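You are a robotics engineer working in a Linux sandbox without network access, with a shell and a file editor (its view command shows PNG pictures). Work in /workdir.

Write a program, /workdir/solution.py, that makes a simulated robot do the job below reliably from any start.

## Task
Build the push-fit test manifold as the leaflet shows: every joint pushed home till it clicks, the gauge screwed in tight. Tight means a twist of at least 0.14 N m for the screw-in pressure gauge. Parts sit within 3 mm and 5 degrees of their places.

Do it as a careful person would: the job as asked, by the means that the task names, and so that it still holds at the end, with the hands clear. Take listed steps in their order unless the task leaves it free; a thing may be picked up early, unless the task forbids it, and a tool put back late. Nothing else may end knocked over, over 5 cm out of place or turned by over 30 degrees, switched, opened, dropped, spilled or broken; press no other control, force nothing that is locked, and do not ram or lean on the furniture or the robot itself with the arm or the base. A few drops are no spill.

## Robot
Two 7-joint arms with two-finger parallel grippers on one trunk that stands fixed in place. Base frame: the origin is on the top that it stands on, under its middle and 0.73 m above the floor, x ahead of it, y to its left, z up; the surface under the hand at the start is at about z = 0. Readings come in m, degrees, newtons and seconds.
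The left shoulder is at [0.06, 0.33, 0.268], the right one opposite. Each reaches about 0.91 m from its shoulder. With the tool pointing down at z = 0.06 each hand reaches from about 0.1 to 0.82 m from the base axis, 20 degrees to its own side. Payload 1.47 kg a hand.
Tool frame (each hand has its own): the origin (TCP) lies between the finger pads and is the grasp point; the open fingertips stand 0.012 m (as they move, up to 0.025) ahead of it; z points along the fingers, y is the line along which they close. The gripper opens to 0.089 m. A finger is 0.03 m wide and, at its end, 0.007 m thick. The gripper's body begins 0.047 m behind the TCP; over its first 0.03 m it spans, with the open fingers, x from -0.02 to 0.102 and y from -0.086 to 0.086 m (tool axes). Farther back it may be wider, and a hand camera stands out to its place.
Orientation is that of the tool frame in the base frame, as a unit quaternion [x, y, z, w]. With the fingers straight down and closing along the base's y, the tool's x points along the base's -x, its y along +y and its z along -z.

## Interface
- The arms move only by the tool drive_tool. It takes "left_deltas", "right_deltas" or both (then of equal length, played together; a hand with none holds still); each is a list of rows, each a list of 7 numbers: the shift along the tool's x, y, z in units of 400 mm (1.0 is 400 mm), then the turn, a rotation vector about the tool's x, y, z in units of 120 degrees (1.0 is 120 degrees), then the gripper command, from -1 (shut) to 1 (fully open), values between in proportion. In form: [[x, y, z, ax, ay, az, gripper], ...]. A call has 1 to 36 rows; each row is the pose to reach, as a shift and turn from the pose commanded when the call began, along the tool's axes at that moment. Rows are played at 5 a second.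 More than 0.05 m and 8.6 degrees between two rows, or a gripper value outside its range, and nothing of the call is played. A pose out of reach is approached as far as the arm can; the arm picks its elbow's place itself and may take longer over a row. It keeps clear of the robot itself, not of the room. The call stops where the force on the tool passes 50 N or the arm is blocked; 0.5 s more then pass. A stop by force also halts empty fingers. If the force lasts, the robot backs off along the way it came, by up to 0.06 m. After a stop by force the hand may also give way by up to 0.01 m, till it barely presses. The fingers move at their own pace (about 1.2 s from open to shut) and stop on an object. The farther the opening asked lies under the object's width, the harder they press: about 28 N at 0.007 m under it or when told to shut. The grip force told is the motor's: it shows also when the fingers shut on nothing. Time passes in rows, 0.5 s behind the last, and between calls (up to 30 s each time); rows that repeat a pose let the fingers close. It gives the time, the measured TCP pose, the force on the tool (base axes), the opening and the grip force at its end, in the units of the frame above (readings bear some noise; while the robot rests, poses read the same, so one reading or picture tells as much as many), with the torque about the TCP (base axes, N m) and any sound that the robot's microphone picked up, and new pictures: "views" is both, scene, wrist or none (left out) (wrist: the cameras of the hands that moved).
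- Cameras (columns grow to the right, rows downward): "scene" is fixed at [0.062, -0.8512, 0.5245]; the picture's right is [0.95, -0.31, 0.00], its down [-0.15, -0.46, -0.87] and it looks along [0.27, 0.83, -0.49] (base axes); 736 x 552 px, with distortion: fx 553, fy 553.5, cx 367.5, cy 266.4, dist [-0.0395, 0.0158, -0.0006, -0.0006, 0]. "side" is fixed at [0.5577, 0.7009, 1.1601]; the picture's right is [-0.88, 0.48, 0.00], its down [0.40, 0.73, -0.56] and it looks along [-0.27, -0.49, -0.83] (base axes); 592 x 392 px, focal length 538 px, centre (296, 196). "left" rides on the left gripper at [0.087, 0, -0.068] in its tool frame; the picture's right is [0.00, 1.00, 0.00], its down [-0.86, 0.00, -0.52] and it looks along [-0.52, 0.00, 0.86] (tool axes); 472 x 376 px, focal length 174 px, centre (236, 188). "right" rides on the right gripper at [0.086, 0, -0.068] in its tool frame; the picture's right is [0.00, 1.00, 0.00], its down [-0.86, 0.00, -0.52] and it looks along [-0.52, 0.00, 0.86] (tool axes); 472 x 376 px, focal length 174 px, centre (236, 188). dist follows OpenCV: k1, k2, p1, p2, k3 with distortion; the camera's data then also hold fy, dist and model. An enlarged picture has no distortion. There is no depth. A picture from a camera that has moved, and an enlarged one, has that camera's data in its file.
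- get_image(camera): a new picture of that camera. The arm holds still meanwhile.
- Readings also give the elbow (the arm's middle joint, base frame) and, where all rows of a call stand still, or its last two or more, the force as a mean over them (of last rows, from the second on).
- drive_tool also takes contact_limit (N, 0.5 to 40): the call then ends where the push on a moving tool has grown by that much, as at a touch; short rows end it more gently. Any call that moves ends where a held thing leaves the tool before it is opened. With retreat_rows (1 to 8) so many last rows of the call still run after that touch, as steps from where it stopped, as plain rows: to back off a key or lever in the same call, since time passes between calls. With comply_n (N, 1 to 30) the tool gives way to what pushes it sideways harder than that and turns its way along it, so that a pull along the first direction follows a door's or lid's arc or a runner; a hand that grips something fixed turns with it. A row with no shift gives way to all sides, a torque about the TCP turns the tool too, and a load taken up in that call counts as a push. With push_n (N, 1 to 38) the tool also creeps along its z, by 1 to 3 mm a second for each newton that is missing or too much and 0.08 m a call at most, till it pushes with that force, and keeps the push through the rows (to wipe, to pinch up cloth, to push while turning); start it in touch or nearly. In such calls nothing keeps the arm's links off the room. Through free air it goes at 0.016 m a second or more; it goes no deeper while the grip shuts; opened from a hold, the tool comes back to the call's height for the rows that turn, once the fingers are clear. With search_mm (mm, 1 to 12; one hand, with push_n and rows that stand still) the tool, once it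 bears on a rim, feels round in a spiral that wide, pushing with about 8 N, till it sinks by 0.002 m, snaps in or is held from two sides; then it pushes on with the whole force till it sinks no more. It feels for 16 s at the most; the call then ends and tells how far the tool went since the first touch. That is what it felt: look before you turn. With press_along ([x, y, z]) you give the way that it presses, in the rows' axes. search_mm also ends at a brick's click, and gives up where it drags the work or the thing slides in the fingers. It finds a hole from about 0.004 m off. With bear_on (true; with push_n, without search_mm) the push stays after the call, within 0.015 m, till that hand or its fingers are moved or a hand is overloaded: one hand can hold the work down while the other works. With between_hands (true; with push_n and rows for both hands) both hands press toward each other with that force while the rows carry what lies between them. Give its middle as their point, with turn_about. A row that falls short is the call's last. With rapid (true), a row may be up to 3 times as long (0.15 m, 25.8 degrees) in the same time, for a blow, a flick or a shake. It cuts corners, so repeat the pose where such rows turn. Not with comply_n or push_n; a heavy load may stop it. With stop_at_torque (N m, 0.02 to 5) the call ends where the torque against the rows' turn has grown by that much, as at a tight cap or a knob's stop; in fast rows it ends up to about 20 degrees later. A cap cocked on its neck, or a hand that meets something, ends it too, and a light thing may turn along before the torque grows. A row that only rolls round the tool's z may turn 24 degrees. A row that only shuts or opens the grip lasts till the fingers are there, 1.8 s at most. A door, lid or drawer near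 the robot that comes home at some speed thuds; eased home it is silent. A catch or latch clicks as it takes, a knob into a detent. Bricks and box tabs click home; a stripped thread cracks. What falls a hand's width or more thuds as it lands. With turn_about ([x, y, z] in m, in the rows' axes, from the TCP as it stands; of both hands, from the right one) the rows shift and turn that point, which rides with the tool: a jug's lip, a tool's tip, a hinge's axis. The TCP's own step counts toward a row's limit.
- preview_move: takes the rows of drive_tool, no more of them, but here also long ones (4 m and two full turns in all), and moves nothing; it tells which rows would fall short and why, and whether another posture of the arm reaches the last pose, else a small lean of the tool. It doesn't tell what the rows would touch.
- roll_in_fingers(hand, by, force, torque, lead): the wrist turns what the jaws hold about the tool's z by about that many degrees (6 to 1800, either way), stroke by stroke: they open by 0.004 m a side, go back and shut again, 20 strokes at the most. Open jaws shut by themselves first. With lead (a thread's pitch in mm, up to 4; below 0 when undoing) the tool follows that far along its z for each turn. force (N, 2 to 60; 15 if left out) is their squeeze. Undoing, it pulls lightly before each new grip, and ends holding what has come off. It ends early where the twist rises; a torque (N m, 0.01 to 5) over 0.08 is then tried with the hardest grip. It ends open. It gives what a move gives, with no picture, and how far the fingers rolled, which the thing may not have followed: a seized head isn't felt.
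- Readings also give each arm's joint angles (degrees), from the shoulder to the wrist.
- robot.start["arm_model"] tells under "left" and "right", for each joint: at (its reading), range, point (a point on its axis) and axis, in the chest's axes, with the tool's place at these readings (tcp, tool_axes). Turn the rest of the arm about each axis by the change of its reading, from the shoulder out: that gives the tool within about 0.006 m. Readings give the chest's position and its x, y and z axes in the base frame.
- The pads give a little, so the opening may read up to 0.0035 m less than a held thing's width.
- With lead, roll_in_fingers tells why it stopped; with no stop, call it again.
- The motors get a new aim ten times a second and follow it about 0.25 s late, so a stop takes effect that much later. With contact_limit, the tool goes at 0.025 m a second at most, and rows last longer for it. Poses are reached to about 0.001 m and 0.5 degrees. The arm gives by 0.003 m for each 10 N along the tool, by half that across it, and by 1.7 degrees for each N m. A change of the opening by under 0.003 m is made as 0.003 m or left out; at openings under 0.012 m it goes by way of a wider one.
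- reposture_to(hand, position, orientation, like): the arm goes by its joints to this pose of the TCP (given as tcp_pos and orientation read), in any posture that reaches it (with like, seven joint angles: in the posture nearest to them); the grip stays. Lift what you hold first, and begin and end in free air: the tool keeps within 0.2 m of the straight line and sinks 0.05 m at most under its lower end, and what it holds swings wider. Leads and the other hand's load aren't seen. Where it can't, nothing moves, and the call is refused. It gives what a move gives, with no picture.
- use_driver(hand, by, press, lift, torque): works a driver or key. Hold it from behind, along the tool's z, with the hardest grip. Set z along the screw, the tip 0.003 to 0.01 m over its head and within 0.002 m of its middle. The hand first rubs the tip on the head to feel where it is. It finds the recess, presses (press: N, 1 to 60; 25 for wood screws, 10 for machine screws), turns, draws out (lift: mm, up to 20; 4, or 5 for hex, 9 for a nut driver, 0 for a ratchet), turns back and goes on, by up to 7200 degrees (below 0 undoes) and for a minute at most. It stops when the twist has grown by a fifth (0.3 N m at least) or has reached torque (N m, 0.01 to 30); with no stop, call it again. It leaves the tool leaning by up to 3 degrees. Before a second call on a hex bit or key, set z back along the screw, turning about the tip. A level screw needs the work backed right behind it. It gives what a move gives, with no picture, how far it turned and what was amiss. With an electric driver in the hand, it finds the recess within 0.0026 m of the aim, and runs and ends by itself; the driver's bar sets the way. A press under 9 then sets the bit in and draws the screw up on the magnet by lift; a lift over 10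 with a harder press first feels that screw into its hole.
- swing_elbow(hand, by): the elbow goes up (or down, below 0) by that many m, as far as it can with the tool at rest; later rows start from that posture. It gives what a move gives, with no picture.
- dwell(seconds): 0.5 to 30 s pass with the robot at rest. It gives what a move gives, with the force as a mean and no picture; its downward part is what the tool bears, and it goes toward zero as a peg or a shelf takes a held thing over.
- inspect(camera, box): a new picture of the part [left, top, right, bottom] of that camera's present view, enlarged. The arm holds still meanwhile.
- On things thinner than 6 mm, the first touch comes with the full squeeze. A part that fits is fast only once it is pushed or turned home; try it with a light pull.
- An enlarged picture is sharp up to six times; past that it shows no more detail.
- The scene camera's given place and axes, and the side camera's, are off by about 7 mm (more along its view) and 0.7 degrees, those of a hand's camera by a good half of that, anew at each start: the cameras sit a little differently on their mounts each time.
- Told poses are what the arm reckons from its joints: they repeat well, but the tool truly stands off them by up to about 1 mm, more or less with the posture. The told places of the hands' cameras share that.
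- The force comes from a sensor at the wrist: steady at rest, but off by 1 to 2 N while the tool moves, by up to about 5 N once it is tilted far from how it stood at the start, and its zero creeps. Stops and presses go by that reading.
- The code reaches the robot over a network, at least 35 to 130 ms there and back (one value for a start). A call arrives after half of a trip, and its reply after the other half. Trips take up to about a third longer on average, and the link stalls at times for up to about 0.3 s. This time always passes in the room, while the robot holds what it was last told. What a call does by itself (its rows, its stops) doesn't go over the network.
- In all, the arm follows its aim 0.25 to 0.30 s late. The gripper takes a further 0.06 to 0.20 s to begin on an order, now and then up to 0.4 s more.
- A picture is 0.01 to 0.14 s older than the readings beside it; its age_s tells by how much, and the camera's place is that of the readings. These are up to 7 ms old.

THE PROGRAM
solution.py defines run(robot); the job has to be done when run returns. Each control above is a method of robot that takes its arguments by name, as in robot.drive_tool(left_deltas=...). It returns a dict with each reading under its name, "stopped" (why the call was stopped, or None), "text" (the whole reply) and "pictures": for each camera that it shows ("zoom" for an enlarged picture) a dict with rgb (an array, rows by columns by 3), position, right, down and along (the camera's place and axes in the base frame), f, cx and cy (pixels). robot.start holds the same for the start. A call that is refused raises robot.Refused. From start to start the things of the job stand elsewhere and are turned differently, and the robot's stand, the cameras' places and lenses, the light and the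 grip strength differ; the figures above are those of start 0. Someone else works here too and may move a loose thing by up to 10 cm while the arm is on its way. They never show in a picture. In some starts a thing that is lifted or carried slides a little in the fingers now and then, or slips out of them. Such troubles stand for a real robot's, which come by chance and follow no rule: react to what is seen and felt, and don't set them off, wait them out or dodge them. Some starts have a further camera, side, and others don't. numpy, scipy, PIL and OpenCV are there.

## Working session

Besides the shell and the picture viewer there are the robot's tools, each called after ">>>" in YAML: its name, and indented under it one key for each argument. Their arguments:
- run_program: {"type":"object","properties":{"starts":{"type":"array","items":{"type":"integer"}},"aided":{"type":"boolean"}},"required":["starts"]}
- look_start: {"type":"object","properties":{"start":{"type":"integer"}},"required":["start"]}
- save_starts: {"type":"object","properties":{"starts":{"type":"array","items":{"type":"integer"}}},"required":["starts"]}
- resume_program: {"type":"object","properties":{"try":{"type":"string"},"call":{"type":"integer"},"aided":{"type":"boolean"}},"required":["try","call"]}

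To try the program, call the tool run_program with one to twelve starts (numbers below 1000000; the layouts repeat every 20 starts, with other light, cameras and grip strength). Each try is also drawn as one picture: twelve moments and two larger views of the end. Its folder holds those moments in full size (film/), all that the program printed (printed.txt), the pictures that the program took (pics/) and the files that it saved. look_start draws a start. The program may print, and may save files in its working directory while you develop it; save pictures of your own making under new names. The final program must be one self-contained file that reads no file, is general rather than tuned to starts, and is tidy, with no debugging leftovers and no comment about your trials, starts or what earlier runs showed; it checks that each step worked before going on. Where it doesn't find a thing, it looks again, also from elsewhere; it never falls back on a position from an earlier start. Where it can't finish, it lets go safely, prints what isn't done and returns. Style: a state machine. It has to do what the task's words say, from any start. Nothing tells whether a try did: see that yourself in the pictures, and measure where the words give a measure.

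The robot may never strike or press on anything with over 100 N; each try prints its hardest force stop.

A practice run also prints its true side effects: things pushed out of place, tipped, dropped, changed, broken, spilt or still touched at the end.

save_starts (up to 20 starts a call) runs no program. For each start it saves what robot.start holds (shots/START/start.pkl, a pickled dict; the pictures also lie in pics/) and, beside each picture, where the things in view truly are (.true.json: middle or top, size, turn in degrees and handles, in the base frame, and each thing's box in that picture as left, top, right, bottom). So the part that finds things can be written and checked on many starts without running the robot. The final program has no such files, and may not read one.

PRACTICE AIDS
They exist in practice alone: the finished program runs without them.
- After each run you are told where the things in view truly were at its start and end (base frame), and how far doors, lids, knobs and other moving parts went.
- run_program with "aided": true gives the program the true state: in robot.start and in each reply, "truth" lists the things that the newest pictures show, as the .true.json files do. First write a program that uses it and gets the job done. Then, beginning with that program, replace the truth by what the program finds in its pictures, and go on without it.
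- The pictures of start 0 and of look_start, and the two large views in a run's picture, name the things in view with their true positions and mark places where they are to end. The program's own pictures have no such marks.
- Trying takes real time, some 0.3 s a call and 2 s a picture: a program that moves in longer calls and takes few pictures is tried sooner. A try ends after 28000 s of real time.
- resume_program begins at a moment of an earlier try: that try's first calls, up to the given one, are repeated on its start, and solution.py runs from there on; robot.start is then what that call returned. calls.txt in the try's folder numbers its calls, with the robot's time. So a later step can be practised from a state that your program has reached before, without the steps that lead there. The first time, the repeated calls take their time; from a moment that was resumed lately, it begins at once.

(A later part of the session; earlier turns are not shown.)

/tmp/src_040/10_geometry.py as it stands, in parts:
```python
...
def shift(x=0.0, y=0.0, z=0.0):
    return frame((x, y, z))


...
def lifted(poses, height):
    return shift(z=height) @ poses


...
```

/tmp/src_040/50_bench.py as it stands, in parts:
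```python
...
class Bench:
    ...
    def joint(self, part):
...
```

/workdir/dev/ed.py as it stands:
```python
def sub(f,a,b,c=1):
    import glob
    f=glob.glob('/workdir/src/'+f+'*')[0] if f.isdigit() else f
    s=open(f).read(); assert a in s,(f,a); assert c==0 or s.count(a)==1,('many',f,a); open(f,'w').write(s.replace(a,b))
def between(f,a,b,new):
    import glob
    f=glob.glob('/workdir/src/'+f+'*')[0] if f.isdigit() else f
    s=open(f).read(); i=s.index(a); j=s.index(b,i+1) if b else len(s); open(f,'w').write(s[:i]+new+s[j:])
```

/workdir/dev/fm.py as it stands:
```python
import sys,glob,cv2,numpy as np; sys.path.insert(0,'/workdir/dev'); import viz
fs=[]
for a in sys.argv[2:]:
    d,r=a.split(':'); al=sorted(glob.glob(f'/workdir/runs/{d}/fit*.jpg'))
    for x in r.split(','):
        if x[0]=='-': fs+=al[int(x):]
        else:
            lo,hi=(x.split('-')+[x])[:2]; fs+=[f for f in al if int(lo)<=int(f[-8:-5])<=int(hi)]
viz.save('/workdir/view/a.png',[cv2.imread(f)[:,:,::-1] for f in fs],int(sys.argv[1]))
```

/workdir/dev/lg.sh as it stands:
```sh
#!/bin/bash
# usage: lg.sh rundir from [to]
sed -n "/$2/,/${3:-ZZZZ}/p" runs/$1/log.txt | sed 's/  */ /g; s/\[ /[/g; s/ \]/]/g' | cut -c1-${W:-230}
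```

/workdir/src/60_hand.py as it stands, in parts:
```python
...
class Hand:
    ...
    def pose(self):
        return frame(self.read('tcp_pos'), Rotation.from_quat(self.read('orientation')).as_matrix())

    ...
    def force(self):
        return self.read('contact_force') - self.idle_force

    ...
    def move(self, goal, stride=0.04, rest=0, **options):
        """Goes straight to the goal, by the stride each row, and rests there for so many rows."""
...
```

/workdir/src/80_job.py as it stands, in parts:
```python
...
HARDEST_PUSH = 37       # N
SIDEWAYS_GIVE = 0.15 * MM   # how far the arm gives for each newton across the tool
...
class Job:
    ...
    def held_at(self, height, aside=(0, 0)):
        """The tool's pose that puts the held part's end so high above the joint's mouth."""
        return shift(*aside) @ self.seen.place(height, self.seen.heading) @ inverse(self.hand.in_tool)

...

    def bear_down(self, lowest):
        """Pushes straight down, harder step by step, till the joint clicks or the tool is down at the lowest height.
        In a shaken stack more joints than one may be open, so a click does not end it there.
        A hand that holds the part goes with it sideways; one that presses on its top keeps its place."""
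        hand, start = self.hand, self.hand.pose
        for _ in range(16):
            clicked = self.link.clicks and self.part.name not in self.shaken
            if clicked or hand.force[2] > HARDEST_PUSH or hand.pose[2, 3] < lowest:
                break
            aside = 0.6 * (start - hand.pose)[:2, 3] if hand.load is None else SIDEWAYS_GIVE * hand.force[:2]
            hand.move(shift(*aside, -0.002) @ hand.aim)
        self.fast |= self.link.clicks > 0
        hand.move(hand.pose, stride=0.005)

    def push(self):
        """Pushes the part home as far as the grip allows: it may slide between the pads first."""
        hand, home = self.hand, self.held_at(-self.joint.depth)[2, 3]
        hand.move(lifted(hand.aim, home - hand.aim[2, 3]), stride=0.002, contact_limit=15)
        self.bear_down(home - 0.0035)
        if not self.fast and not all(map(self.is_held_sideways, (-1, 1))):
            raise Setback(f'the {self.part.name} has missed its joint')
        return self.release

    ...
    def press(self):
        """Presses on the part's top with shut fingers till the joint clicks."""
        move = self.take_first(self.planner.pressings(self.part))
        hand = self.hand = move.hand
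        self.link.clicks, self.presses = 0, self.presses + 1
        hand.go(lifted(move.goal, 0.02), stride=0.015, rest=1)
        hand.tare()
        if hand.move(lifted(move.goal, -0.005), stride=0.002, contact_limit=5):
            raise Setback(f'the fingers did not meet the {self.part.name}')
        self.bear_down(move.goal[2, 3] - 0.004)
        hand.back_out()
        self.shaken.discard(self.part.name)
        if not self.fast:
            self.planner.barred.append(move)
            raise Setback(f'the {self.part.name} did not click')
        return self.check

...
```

```bash
cd /workdir; python - <<'E'
import sys; sys.path.insert(0,'dev')
from ed import *
between('80',"    def bear_down(self, lowest):","        if not self.fast and not all(",'''    def bear_down(self, home):
        """Pushes straight down, harder step by step, till the joint clicks or the tool is well past its home pose.
        In a shaken stack more joints than one may be open, so a click does not end it there.
        The loaded arm drifts sideways and leans the stack, so it eases off back on the joint's axis."""
        hand = self.hand
        for _ in range(16):
            clicked = self.link.clicks and self.part.name not in self.shaken
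            if clicked or hand.force[2] > HARDEST_PUSH or hand.pose[2, 3] < home[2, 3] - 0.0035:
                break
            aside = 0.6 * (home - hand.pose)[:2, 3] if hand.load is None else SIDEWAYS_GIVE * hand.force[:2]
            hand.move(shift(*aside, -0.002) @ hand.aim)
        self.fast |= self.link.clicks > 0
        hand.move(lifted(home, (hand.pose - home)[2, 3]), stride=0.005)

    def push(self):
        """Pushes the part home as far as the grip allows: it may slide between the pads first."""
        hand = self.hand
        home = lifted(hand.aim, (self.held_at(-self.joint.depth) - hand.aim)[2, 3])
        hand.move(home, stride=0.002, contact_limit=15)
        self.bear_down(home)
''')
sub('80',"self.bear_down(move.goal[2, 3] - 0.004)","self.bear_down(move.goal)")
E
grep -n "def bear_down" -A28 src/80_job.py; W=170 dev/lg.sh 042_start268 "== grip green" "== push green" | sed "s/T \[[^]]*\]//" | grep -v "in_tool" | cut -c1-140 | head -120
```

```text
361:    def bear_down(self, home):
362-        """Pushes straight down, harder step by step, till the joint clicks or the tool is well past its home pose.
363-        In a shaken stack more joints than one may be open, so a click does not end it there.
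364-        The loaded arm drifts sideways and leans the stack, so it eases off back on the joint's axis."""
365-        hand = self.hand
366-        for _ in range(16):
367-            clicked = self.link.clicks and self.part.name not in self.shaken
368-            if clicked or hand.force[2] > HARDEST_PUSH or hand.pose[2, 3] < home[2, 3] - 0.0035:
369-                break
370-            aside = 0.6 * (home - hand.pose)[:2, 3] if hand.load is None else SIDEWAYS_GIVE * hand.force[:2]
371-            hand.move(shift(*aside, -0.002) @ hand.aim)
372-        self.fast |= self.link.clicks > 0
373-        hand.move(lifted(home, (hand.pose - home)[2, 3]), stride=0.005)
374-
375-    def push(self):
376-        """Pushes the part home as far as the grip allows: it may slide between the pads first."""
377-        hand = self.hand
378-        home = lifted(hand.aim, (self.held_at(-self.joint.depth) - hand.aim)[2, 3])
379-        hand.move(home, stride=0.002, contact_limit=15)
380-        self.bear_down(home)
381-        if not self.fast and not all(map(self.is_held_sideways, (-1, 1))):
382-            raise Setback(f'the {self.part.name} has missed its joint')
383-        return self.release
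384-
385-    def is_held_sideways(self, side):
386-        hand, middle = self.hand, self.hand.aim
387-        free = hand.move(middle @ shift(y=0.008 * side), stride=0.001, contact_limit=3.5)
388-        hand.move(middle)
389-        return not free
== grip green pipe call 129 pitch -15 [-6. 0. 68.] cost 1.00 right
130 drive r 5 t 244.6 [265.9 379.2 107.1] F [0.6 0.2 -0.3]  w 0.0352 0.0 
 fit 18 green pipe support 0.76 moved [0.2 0.2 0.7] [0.1 0. -2.3] at [264.6 385.4 4.5] lean 0.3
 fit 18 green pipe support 0.69 moved [0.2 0.2 0.7] [0.1 0. -2.3] at [264.6 385.4 4.5] lean 0.3
 resemblance 0.54 grip
132 drive r 1 t 245.8 [266.4 379.9 101.4] F [0.3 0. -0.4]  w 0.0352 0.1 
133 drive r 10 {'contact_limit': 6} t 248.4 [266.3 379.8 73.3] F [0.4 -0.2 -0.5]  w 0.0352 0.1 
134 drive r 1 t 249.8 [266.4 379.8 73.2] F [0.5 -0.1 -0.4]  w 0.0143 27.5 
135 drive r 5 t 251.5 [266.3 379.5 107.4] F [0.3 -0.4 -0.9]  w 0.0143 28.4 
136 drive r 4 t 252.9 [271.5 363.5 170.3] F [0.8 -0.4 -0.2]  w 0.0143 27.6 
 fit 19 green pipe support 0.39 moved [0.2 -0.5 1.4] [-1.5 -0.4 0.] at [269.8 368.5 103.1] lean 1.7
== carry green pipe call 137
138 repos r 0 t 255.6 [352.1 18.1 178.5] F [-0.1 -0.3 -0.3]  w 0.0143 28.2 [50 4 -4 120 10 62 76] 
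139 repos r 0 t 256.9 [271.6 -48.7 154.6] F [2.4 -1.2 0.5]  w 0.0143 27.9 [49 -12 -4 142 16 58 54] 
140 drive r 1 t 257.7 [271.5 -48.3 154.5] F [2.2 -1.5 0.8]  w 0.0143 28.3 
 fit 20 green pipe support 0.49 moved [19. -6.4 3.8] [-7.4 -22.2 0.] at [284. -52.6 91.2] lean 23.7
142 repos r 0 t 259.3 [276.5 -50.5 231.8] F [0.1 -0.3 -0.9]  w 0.0143 28.4 [47 -17 -4 133 14 72 57] 
143 repos r 0 t 260.5 [277.7 -50.7 150.6] F [1.1 1.1 -0.5]  w 0.0143 27.9 [36 3 -3 131 31 76 36] 
144 drive r 1 t 261.3 [277.7 -50.6 150.5] F [0.1 0.6 -0.7]  w 0.0143 28.1 
 fit 21 green pipe support 0.47 moved [1.6 -0.2 -0.6] [-0.6 -1.7 -0.] at [267. -46.6 86.5] lean 2.1
146 repos l 0 t 265.3 [315.4 110. 259.7] F [0. -0.1 -0.1]  w 0.0405 0.0 [16 -30 1 146 42 72 71] 
147 drive l 1 t 266.1 [315.7 109.7 259.2] F [-0.1 0. -0.1]  w 0.0405 0.1 
== align green pipe call 147
 fit 22 manifold support 0.63 moved [0.3 0.5 0.2] [0. 0. 0.] at [265. 49.4 0.2] lean 0.0
 fit 22 manifold support 0.62 moved [0.3 0.5 0.2] [0. 0. 0.] at [265. 49.4 0.2] lean 0.0
 fit 23 green pipe support 0.55 moved [-2. 0.7 -1.7] [0.7 2.2 0.] at [265. -46. 84.8] lean 0.3
 fit 23 green pipe support 0.69 moved [-2. 0.7 -1.7] [0.7 2.2 0.] at [265. -46. 84.8] lean 0.3
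150 drive r 2 t 268.1 [277.7 -50.3 146.2] F [0.4 0.5 -1.2]  w 0.0143 27.6 
 end-mouth [-0. -0.1 8.4] aimed [0. -0. 8.] lean 0.3
 fit 24 manifold support 0.65 moved [0.2 0.5 -0.1] [0. 0. 0.] at [264.9 49.4 -0.1] lean 0.0
 fit 24 manifold support 0.69 moved [0.2 0.5 -0.1] [0. 0. 0.] at [264.9 49.4 -0.1] lean 0.0
 fit 25 green pipe support 0.56 moved [-0.1 -0.2 -1.3] [0.1 0.2 0.] at [264.8 -45.9 79.3] lean 0.5
 fit 25 green pipe support 0.68 moved [-0.1 -0.2 -1.3] [0.1 0.2 0.] at [264.8 -45.9 79.3] lean 0.5
== seat green pipe call 152
153 drive r 2 t 270.3 [277.8 -49.8 144.7] F [-1.5 -0.4 7.1]  w 0.0143 28.0 
 end-mouth [0.3 0. 5.8] aimed [-0. -0. 3.] lean 0.3
154 drive r 13 {'contact_limit': 9} t 272.1 [277.2 -49.2 143.6] F [-0.8 -0.3 -2.3]  w 0.0143 27.7 stopped in row 6 (right hand): the force o
 end-mouth [-0.3 0.6 4.7] aimed [-0. -0. -9.5] lean 0.3
155 drive r 2 t 273.1 [277.2 -49.3 143.6] F [-4.2 1.5 2.1]  w 0.0143 28.3 
 end-mouth [-0.1 0.4 4.7] aimed [1.5 0. 3.] lean 0.1
156 drive r 13 {'contact_limit': 9} t 274.8 [277.2 -49.3 143.6] F [-3.5 0.2 0.6]  w 0.0143 28.0 stopped in row 5 (right hand): the force on 
 end-mouth [-0.1 0.4 4.7] aimed [1.5 0. -9.5] lean 0.1
157 drive r 2 t 275.8 [277.2 -49.1 143.7] F [-6.1 -2.4 6.4]  w 0.0143 28.1 
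 end-mouth [0.1 0.5 4.8] aimed [0.7 1.3 3.] lean 0.1
158 drive r 13 {'contact_limit': 9} t 277.3 [277.2 -49.1 143.6] F [-3.1 -2.2 0.5]  w 0.0143 27.7 stopped in row 5 (right hand): the force on
 end-mouth [-0. 0.4 4.7] aimed [0.7 1.3 -9.5] lean 0.1
159 drive r 2 t 278.4 [277.2 -49.2 143.6] F [-3.8 -3.2 5.9]  w 0.0143 28.0 
 end-mouth [0. 0.4 4.7] aimed [-0.8 1.3 3.] lean 0.1
160 drive r 13 {'contact_limit': 9} t 280.0 [277.2 -49.2 143.6] F [-3. -2.3 1.1]  w 0.0143 28.2 stopped in row 5 (right hand): the force on 
 end-mouth [0. 0.4 4.7] aimed [-0.8 1.3 -9.5] lean 0.1
161 drive r 2 t 281.0 [277. -49.3 143.6] F [-2.1 -1.9 4.9]  w 0.0143 28.1 
 end-mouth [-0. 0.4 4.7] aimed [-1.5 0. 3.] lean 0.1
162 drive r 13 {'contact_limit': 9} t 282.7 [276.9 -49.3 143.7] F [-1. -1.2 0.2]  w 0.0143 27.7 stopped in row 6 (right hand): the force on 
 end-mouth [0. 0.6 4.7] aimed [-1.5 0. -9.5] lean 0.2
163 drive r 2 t 283.8 [277. -49.5 143.7] F [-1.1 1.7 4.2]  w 0.0143 28.3 
 end-mouth [0. 0.5 4.8] aimed [-0.8 -1.3 3.] lean 0.2
164 drive r 13 {'contact_limit': 9} t 285.3 [276.9 -49.5 143.6] F [0.4 3.6 -1.1]  w 0.0143 27.6 stopped in row 5 (right hand): the force on 
 end-mouth [0. 0.5 4.6] aimed [-0.8 -1.3 -9.5] lean 0.3
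165 drive r 2 t 286.5 [277.1 -49.6 143.6] F [-2.3 6.9 3.5]  w 0.0143 27.8 
 end-mouth [0. 0.5 4.7] aimed [0.7 -1.3 3.] lean 0.3
166 drive r 13 {'contact_limit': 9} t 288.0 [277. -49.6 143.6] F [0.1 3.7 -0.9]  w 0.0143 27.9 stopped in row 5 (right hand): the force on t
 end-mouth [-0.1 0.5 4.7] aimed [0.7 -1.3 -9.5] lean 0.3
!! setback the green pipe does not go in
== recover green pipe call 166
167 drive r 1 t 288.9 [277.4 -51.1 150.4] F [-0.6 4.6 -1.6]  w 0.0143 27.5 ['heard: pop']
168 drive r 1 t 289.7 [278.2 -51.3 150.3] F [0. 5.4 -1.9]  w 0.0143 28.0 
169 drive l 1 t 290.5 [315.8 109.7 259.3] F [0.2 0.2 -0.5]  w 0.0405 0.1 
 fit 26 green pipe support 0.48 moved [1.6 -0. 0.5] [-0.4 -1.6 -0.1] at [267. -46.6 83.8] lean 1.2
== carry green pipe call 170
171 repos l 0 t 293.6 [219.7 520.2 430.3] F [0.2 0.1 -0.7]  w 0.0405 0.1 [-43 -30 0 109 -7 112 150] 
172 drive l 1 t 294.4 [220.1 520. 430.1] F [0.2 -0.2 -0.4]  w 0.0405 0.0 
173 repos r 0 t 295.3 [278.9 -51.1 153.1] F [2.6 0.4 -1.9]  w 0.0143 27.8 [35 3 -2 130 32 77 36] 
174 drive r 1 t 296.1 [278.8 -51. 153.1] F [2.4 0.3 -1.8]  w 0.0143 28.1 
 fit 27 green pipe support 0.48 moved [1.8 -0.9 0.3] [-0.8 -2.2 -0.] at [268.5 -47. 87.1] lean 2.7
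176 repos l 0 t 300.6 [315. 109.9 259.4] F [0.1 0.1 -0.3]  w 0.0405 0.0 [16 -30 0 147 42 71 71] 
177 drive l 1 t 301.5 [315.2 110.2 259.6] F [0.2 0. -0.2]  w 0.0405 0.1 
== align green pipe call 177
 fit 28 manifold support 0.63 moved [0.3 0.6 0.2] [0. 0. 0.] at [265. 49.5 0.2] lean 0.0
 fit 28 manifold support 0.62 moved [0.3 0.6 0.2] [0. 0. 0.] at [265. 49.5 0.2] lean 0.0
 fit 29 green pipe support 0.55 moved [-3.4 1.3 -1.1] [1.1 3.3 0.] at [265.1 -45.7 86.] lean 0.8
 fit 29 green pipe support 0.72 moved [-3.4 1.3 -1.1] [1.1 3.3 0.] at [265.1 -45.7 86.] lean 0.8
180 drive r 2 t 303.6 [277.2 -49.8 147.5] F [0.1 -0.3 -0.7]  w 0.0143 28.0 
 end-mouth [-0.3 -0. 7.7] aimed [0. 0. 8.] lean 0.2
 fit 30 manifold support 0.67 moved [0.1 0.5 -0.1] [0. 0. 0.] at [264.8 49.4 -0.1] lean 0.0
 fit 30 manifold support 0.69 moved [0.1 0.5 -0.1] [0. 0. 0.] at [264.8 49.4 -0.1] lean 0.0
 fit 31 green pipe support 0.55 moved [0.1 -0.3 -0.5] [0. 0. -0.] at [264.7 -45.8 79.4] lean 0.2
 fit 31 green pipe support 0.71 moved [0.1 -0.3 -0.5] [0. 0. -0.] at [264.7 -45.8 79.4] lean 0.2
== seat green pipe call 182
183 drive r 2 t 305.9 [277.7 -49.7 144.6] F [-0.5 -0.5 3.4]  w 0.0143 27.9 
 end-mouth [0.3 -0.1 4.6] aimed [0. -0. 3.] lean 0.2
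184 drive r 13 {'contact_limit': 9} t 307.5 [277.8 -49.6 144.6] F [0. 0. 0.4]  w 0.0143 27.9 stopped in row 5 (right hand): the force on the
 end-mouth [0.6 0.1 4.6] aimed [0. -0. -9.5] lean 0.1
185 drive r 2 t 308.5 [278.2 -49.9 144.5] F [-1.6 0.7 5.1]  w 0.0143 27.8 
 end-mouth [0.4 0. 4.6] aimed [1.5 -0. 3.] lean 0.4
186 drive r 13 {'contact_limit': 9} t 310.1 [278.6 -49.5 144.6] F [0.1 -0.3 0.6]  w 0.0143 28.0 stopped in row 5 (right hand): the force on 
 end-mouth [0.5 0.2 4.8] aimed [1.5 -0. -9.5] lean 0.7
187 drive r 2 t 311.1 [277.4 -49.2 144.6] F [-1.7 -1.9 6.1]  w 0.0143 27.8 
 end-mouth [0.4 0.4 4.6] aimed [0.7 1.3 3.] lean 0.3
188 drive r 13 {'contact_limit': 9} t 312.9 [277.5 -49.5 144.7] F [-0.6 -0.8 0.8]  w 0.0143 28.1 stopped in row 6 (right hand): the force on
 end-mouth [0.4 0.3 4.7] aimed [0.7 1.3 -9.5] lean 0.2
189 drive r 2 t 313.9 [277.5 -48.7 144.7] F [-0.6 -3.8 5.8]  w 0.0143 27.7 
 end-mouth [0.3 0.7 4.7] aimed [-0.7 1.3 3.] lean 0.4
190 drive r 13 {'contact_limit': 9} t 315.5 [277.2 -48.8 144.8] F [0.8 -2.3 0.]  w 0.0143 27.9 stopped in row 5 (right hand): the force on t
 end-mouth [0.2 0.8 4.8] aimed [-0.7 1.3 -9.5] lean 0.3
191 drive r 2 t 316.6 [276.9 -48.9 144.7] F [1.8 -2.5 3.3]  w 0.0143 28.4 
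 end-mouth [0.2 0.7 4.6] aimed [-1.5 -0. 3.] lean 0.6
192 drive r 13 {'contact_limit': 9} t 318.3 [277.1 -49. 144.8] F [1. -0.7 0.2]  w 0.0143 27.9 stopped in row 6 (right hand): the force on th
 end-mouth [0.2 0.9 4.8] aimed [-1.5 -0. -9.5] lean 0.3
193 drive r 2 t 319.3 [276.7 -50. 144.5] F [3. 1.6 2.4]  w 0.0143 28.0 
 end-mouth [-0.3 0.5 4.5] aimed [-0.7 -1.3 3.] lean 0.7
194 drive r 13 {'contact_limit': 9} t 320.9 [277. -49.8 144.6] F [2.5 0.7 0.2]  w 0.0143 28.2 stopped in row 5 (right hand): the force on th
 end-mouth [-0.3 0.4 4.7] aimed [-0.7 -1.3 -9.5] lean 0.4
195 drive r 2 t 321.9 [276.8 -50.1 144.5] F [2. 2.8 2.9]  w 0.0143 28.1 
 end-mouth [-0.4 0.1 4.5] aimed [0.7 -1.3 3.] lean 0.4
196 drive r 13 {'contact_limit': 9} t 323.6 [276.7 -50.1 144.6] F [2.3 2.4 -1.6]  w 0.0143 28.0 stopped in row 6 (right hand): the force on 
 end-mouth [-0.3 0.1 4.6] aimed [0.7 -1.3 -9.5] lean 0.4
!! setback the green pipe does not go in
== recover green pipe call 196
197 drive r 2 t 324.7 [275.9 -50.4 152.] F [2.4 3.9 -3.1]  w 0.0143 27.7 
198 drive r 1 t 325.5 [277.6 -50.9 153.] F [2.8 5.1 -2.6]  w 0.0147 27.6 
```

```bash
cd /workdir; python dev/fm.py 4 042_start268:18-21,23,25,29; W=170 dev/lg.sh 042_start268 "== grip green" "== check green" | sed "s/T \[[^]]*\]//" | grep -v "in_tool" | cut -c1-140 | sed -n '121,200p'
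```

```text
199 drive l 1 t 326.3 [315.2 110.2 259.6] F [0.2 0.3 -0.2]  w 0.0405 0.0 
 fit 32 green pipe support 0.50 moved [1.8 -0.3 0.8] [-0.8 -2.3 -0.] at [265.9 -46.6 85.9] lean 1.5
== set_down green pipe call 200
201 repos l 0 t 331.3 [219.7 520.8 430.6] F [-0.2 0.2 -0.6]  w 0.0405 0.0 [-44 -29 0 109 -7 112 150] 
202 drive l 1 t 332.1 [220.3 520.6 430.3] F [-0.4 0.1 -0.7]  w 0.0405 0.0 
203 repos r 0 t 333.4 [286.9 -54.3 277.7] F [-0.1 -0.3 -0.9]  w 0.0143 27.3 [33 -5 -2 118 29 95 44] 
204 repos r 0 t 336.4 [499.5 -296.4 111.2] F [-0.3 -0.4 -0.7]  w 0.0143 27.9 [21 16 1 122 -42 68 138] 
205 drive r 1 t 337.2 [499.5 -296.2 111.4] F [-0.3 -0.4 -0.7]  w 0.0143 28.2 
 fit 33 green pipe support 0.47 moved [-0. -0.6 1.5] [-1.7 0. 0.] at [499.7 -361.8 92.] lean 85.8
207 drive r 5 t 339.2 [499.3 -340. 63.] F [0.1 -0.5 -0.5]  w 0.0143 28.1 
208 drive r 8 {'contact_limit': 6} t 341.5 [500. -339.8 34.2] F [0.1 -0.3 -0.7]  w 0.0143 27.9 
209 drive r 11 {'contact_limit': 3} t 343.0 [500.1 -339.8 31.7] F [0. -0.5 0.3]  w 0.0143 28.4 stopped in row 5 (right hand): the force on t
210 drive r 1 t 344.2 [500.1 -339.8 31.6] F [0. -0.5 -0.2]  w 0.0317 0.0 
211 drive r 5 t 345.9 [500.2 -339.6 62.8] F [0.3 -0.5 -0.7]  w 0.0317 0.1 
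212 drive r 4 t 347.3 [499.8 -296.8 111.6] F [0. -0.4 -0.7]  w 0.0317 0.0 
 fit 34 green pipe support 0.55 moved [-0.7 -1.6 4.5] [-6. 0.1 -0.3] at [499.7 -414. 17.] lean 91.9
 resemblance -0.32 set_down
 fit 35 green pipe support 0.78 moved [0.1 -6.2 0.1] [-0.1 0. -0.3] at [499.7 -427.3 7.7] lean 90.1
 resemblance 0.56 set_down
 fit 36 green pipe support 0.67 moved [0. 0.4 0.] [0. -0. 0.] at [500.1 -327.9 7.6] lean 90.0
 resemblance -0.04 set_down
== approach green pipe call 213
214 repos r 0 t 350.2 [500.4 -331.5 110.9] F [-0.1 -0.6 -0.3]  w 0.0317 0.0 [18 16 1 124 -47 67 139] 
215 drive r 1 t 351.6 [499.9 -331.1 110.9] F [0. -0.2 -0.4]  w 0.0356 0.0 
 fit 37 green pipe support 0.78 moved [0.2 0. 0.1] [-0.1 0. 0.1] at [499.8 -427.1 7.7] lean 90.1
 resemblance 0.60 approach
 fit 38 green pipe support 0.78 moved [-0.1 0. 0.1] [-0.1 0. -0.2] at [499.8 -427.1 7.7] lean 90.1
 resemblance 0.60 approach
 fit 39 green pipe support 0.67 moved [-0. 0.2 -0.] [0. 0. 0.] at [500.2 -327.8 7.6] lean 90.0
 resemblance -0.06 approach
== grip green pipe call 216 pitch -45 [-23. 0. 50.] cost 1.03 right
217 drive r 5 t 354.1 [500.2 -376.4 65.1] F [0.1 -0.5 -0.6]  w 0.0356 0.1 
 fit 40 green pipe support 0.82 moved [0.1 -0.1 0.2] [-0.1 -0. -0.] at [500. -427.1 7.8] lean 90.1
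 fit 40 green pipe support 0.77 moved [0.1 -0.1 0.2] [-0.1 -0. -0.] at [500. -427.1 7.8] lean 90.1
 resemblance 0.59 grip
219 drive r 1 t 355.3 [500.5 -376.6 58.5] F [0.2 -0.4 -0.4]  w 0.0356 0.0 
220 drive r 10 {'contact_limit': 6} t 358.0 [499.7 -376.6 30.6] F [0. -0.5 -0.5]  w 0.0356 0.2 
221 drive r 1 t 359.8 [499.6 -376.6 30.6] F [0.2 -0.5 -0.5]  w 0.0143 28.1 
222 drive r 5 t 361.4 [499.9 -376.9 65.4] F [1.1 -0.3 -0.5]  w 0.0143 28.0 
223 drive r 4 t 362.8 [499.9 -330.3 110.5] F [-0.5 -0.2 -0.7]  w 0.0143 27.6 
 fit 41 green pipe support 0.74 moved [0.4 -0.2 0.2] [-0.2 0. -0.] at [500. -381.1 87.9] lean 90.4
== carry green pipe call 224
225 repos r 0 t 365.7 [376.8 -158.1 178.9] F [0.1 -0.1 -0.7]  w 0.0143 27.8 [-18 -14 33 138 30 66 62] 
226 repos r 0 t 367.1 [280.1 -62.5 137.7] F [0.2 -0.1 -0.6]  w 0.0143 27.6 [-22 -6 47 144 50 70 39] 
227 drive r 1 t 368.0 [280.5 -62.6 137.9] F [0.3 -0.1 -0.6]  w 0.0143 28.0 
 fit 42 green pipe support 0.69 moved [-0.1 0. 0.1] [0.1 0.1 0.] at [264.4 -46. 87.4] lean 0.2
229 repos l 0 t 373.4 [333.6 73.5 163.1] F [0.6 0.1 0.4]  w 0.0405 0.1 [11 5 0 139 60 80 34] 
230 drive l 1 t 374.3 [334.1 73.8 163.2] F [0.4 -0.3 0.]  w 0.0405 0.0 
== align green pipe call 230
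 fit 43 manifold support 0.67 moved [0.7 0.5 -0.3] [0. 0. 0.] at [265.5 49.4 -0.3] lean 0.0
 fit 43 manifold support 0.61 moved [0.7 0.5 -0.3] [0. 0. 0.] at [265.5 49.4 -0.3] lean 0.0
 fit 44 green pipe support 0.67 moved [0.5 -0.4 -0.9] [0.1 0.1 0.] at [264.9 -46.4 86.5] lean 0.4
 fit 44 green pipe support 0.77 moved [0.5 -0.4 -0.9] [0.1 0.1 0.] at [264.9 -46.4 86.5] lean 0.4
233 drive r 2 t 376.6 [280.6 -61.6 131.1] F [0.2 -0.2 -0.7]  w 0.0143 28.1 
 end-mouth [-0.1 -0.1 7.9] aimed [0. 0. 8.] lean 0.1
 fit 45 manifold support 0.65 moved [0.6 0.4 -0.2] [0. 0. 0.] at [265.3 49.3 -0.2] lean 0.0
 fit 45 manifold support 0.63 moved [0.6 0.4 -0.2] [0. 0. 0.] at [265.3 49.3 -0.2] lean 0.0
 fit 46 green pipe support 0.67 moved [-0.4 -0.1 0.6] [-0. -0. 0.] at [264.9 -45.7 80.3] lean 0.1
 fit 46 green pipe support 0.78 moved [-0.4 -0.1 0.6] [-0. -0. 0.] at [264.9 -45.7 80.3] lean 0.1
== seat green pipe call 235
236 drive r 2 t 379.5 [280.6 -61.6 125.8] F [-0.1 -0.4 -0.4]  w 0.0143 27.5 
 end-mouth [-0.5 -0.1 3.1] aimed [0. -0. 3.] lean 0.2
237 drive r 13 {'contact_limit': 9} t 382.7 [281.2 -61.7 113.7] F [0. -0.3 -0.4]  w 0.0143 27.9 
 end-mouth [0.1 -0.2 -9.] aimed [0. -0. -9.5] lean 0.2
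== push green pipe call 237
238 drive r 6 {'contact_limit': 15} t 384.5 [281.5 -61.6 104.6] F [-0.8 -0.8 5.3]  w 0.0143 27.3 
 end-mouth [0.2 0.1 -17.9] aimed [0. -0. -20.] lean 0.3
239 drive r 1 t 385.3 [281.6 -61.7 104.3] F [-1.4 -1.1 12.3]  w 0.0143 27.7 
 end-mouth [0.1 0.2 -18.1] aimed [-0.1 -0.1 -22.] lean 0.5
240 drive r 1 t 386.2 [281. -61.4 103.2] F [-2.8 -1.2 16.1]  w 0.0143 27.6 ['heard: snap']
 end-mouth [-0.6 0.6 -19.2] aimed [-0.3 -0.2 -24.] lean 0.7
241 drive r 1 t 387.0 [281. -61.5 103.3] F [0. -0.1 -0.1]  w 0.0143 27.7 
 end-mouth [-0.5 0.5 -19.1] aimed [-0.6 0.6 -19.2] lean 0.6
== release green pipe call 241
242 drive r 1 t 388.2 [281. -61.5 103.2] F [0.1 -0.1 -0.4]  w 0.0275 0.1 
243 drive r 4 t 389.6 [306.4 -87.2 138.6] F [0.2 -0.3 -0.3]  w 0.0275 0.0 
== check green pipe call 243
```

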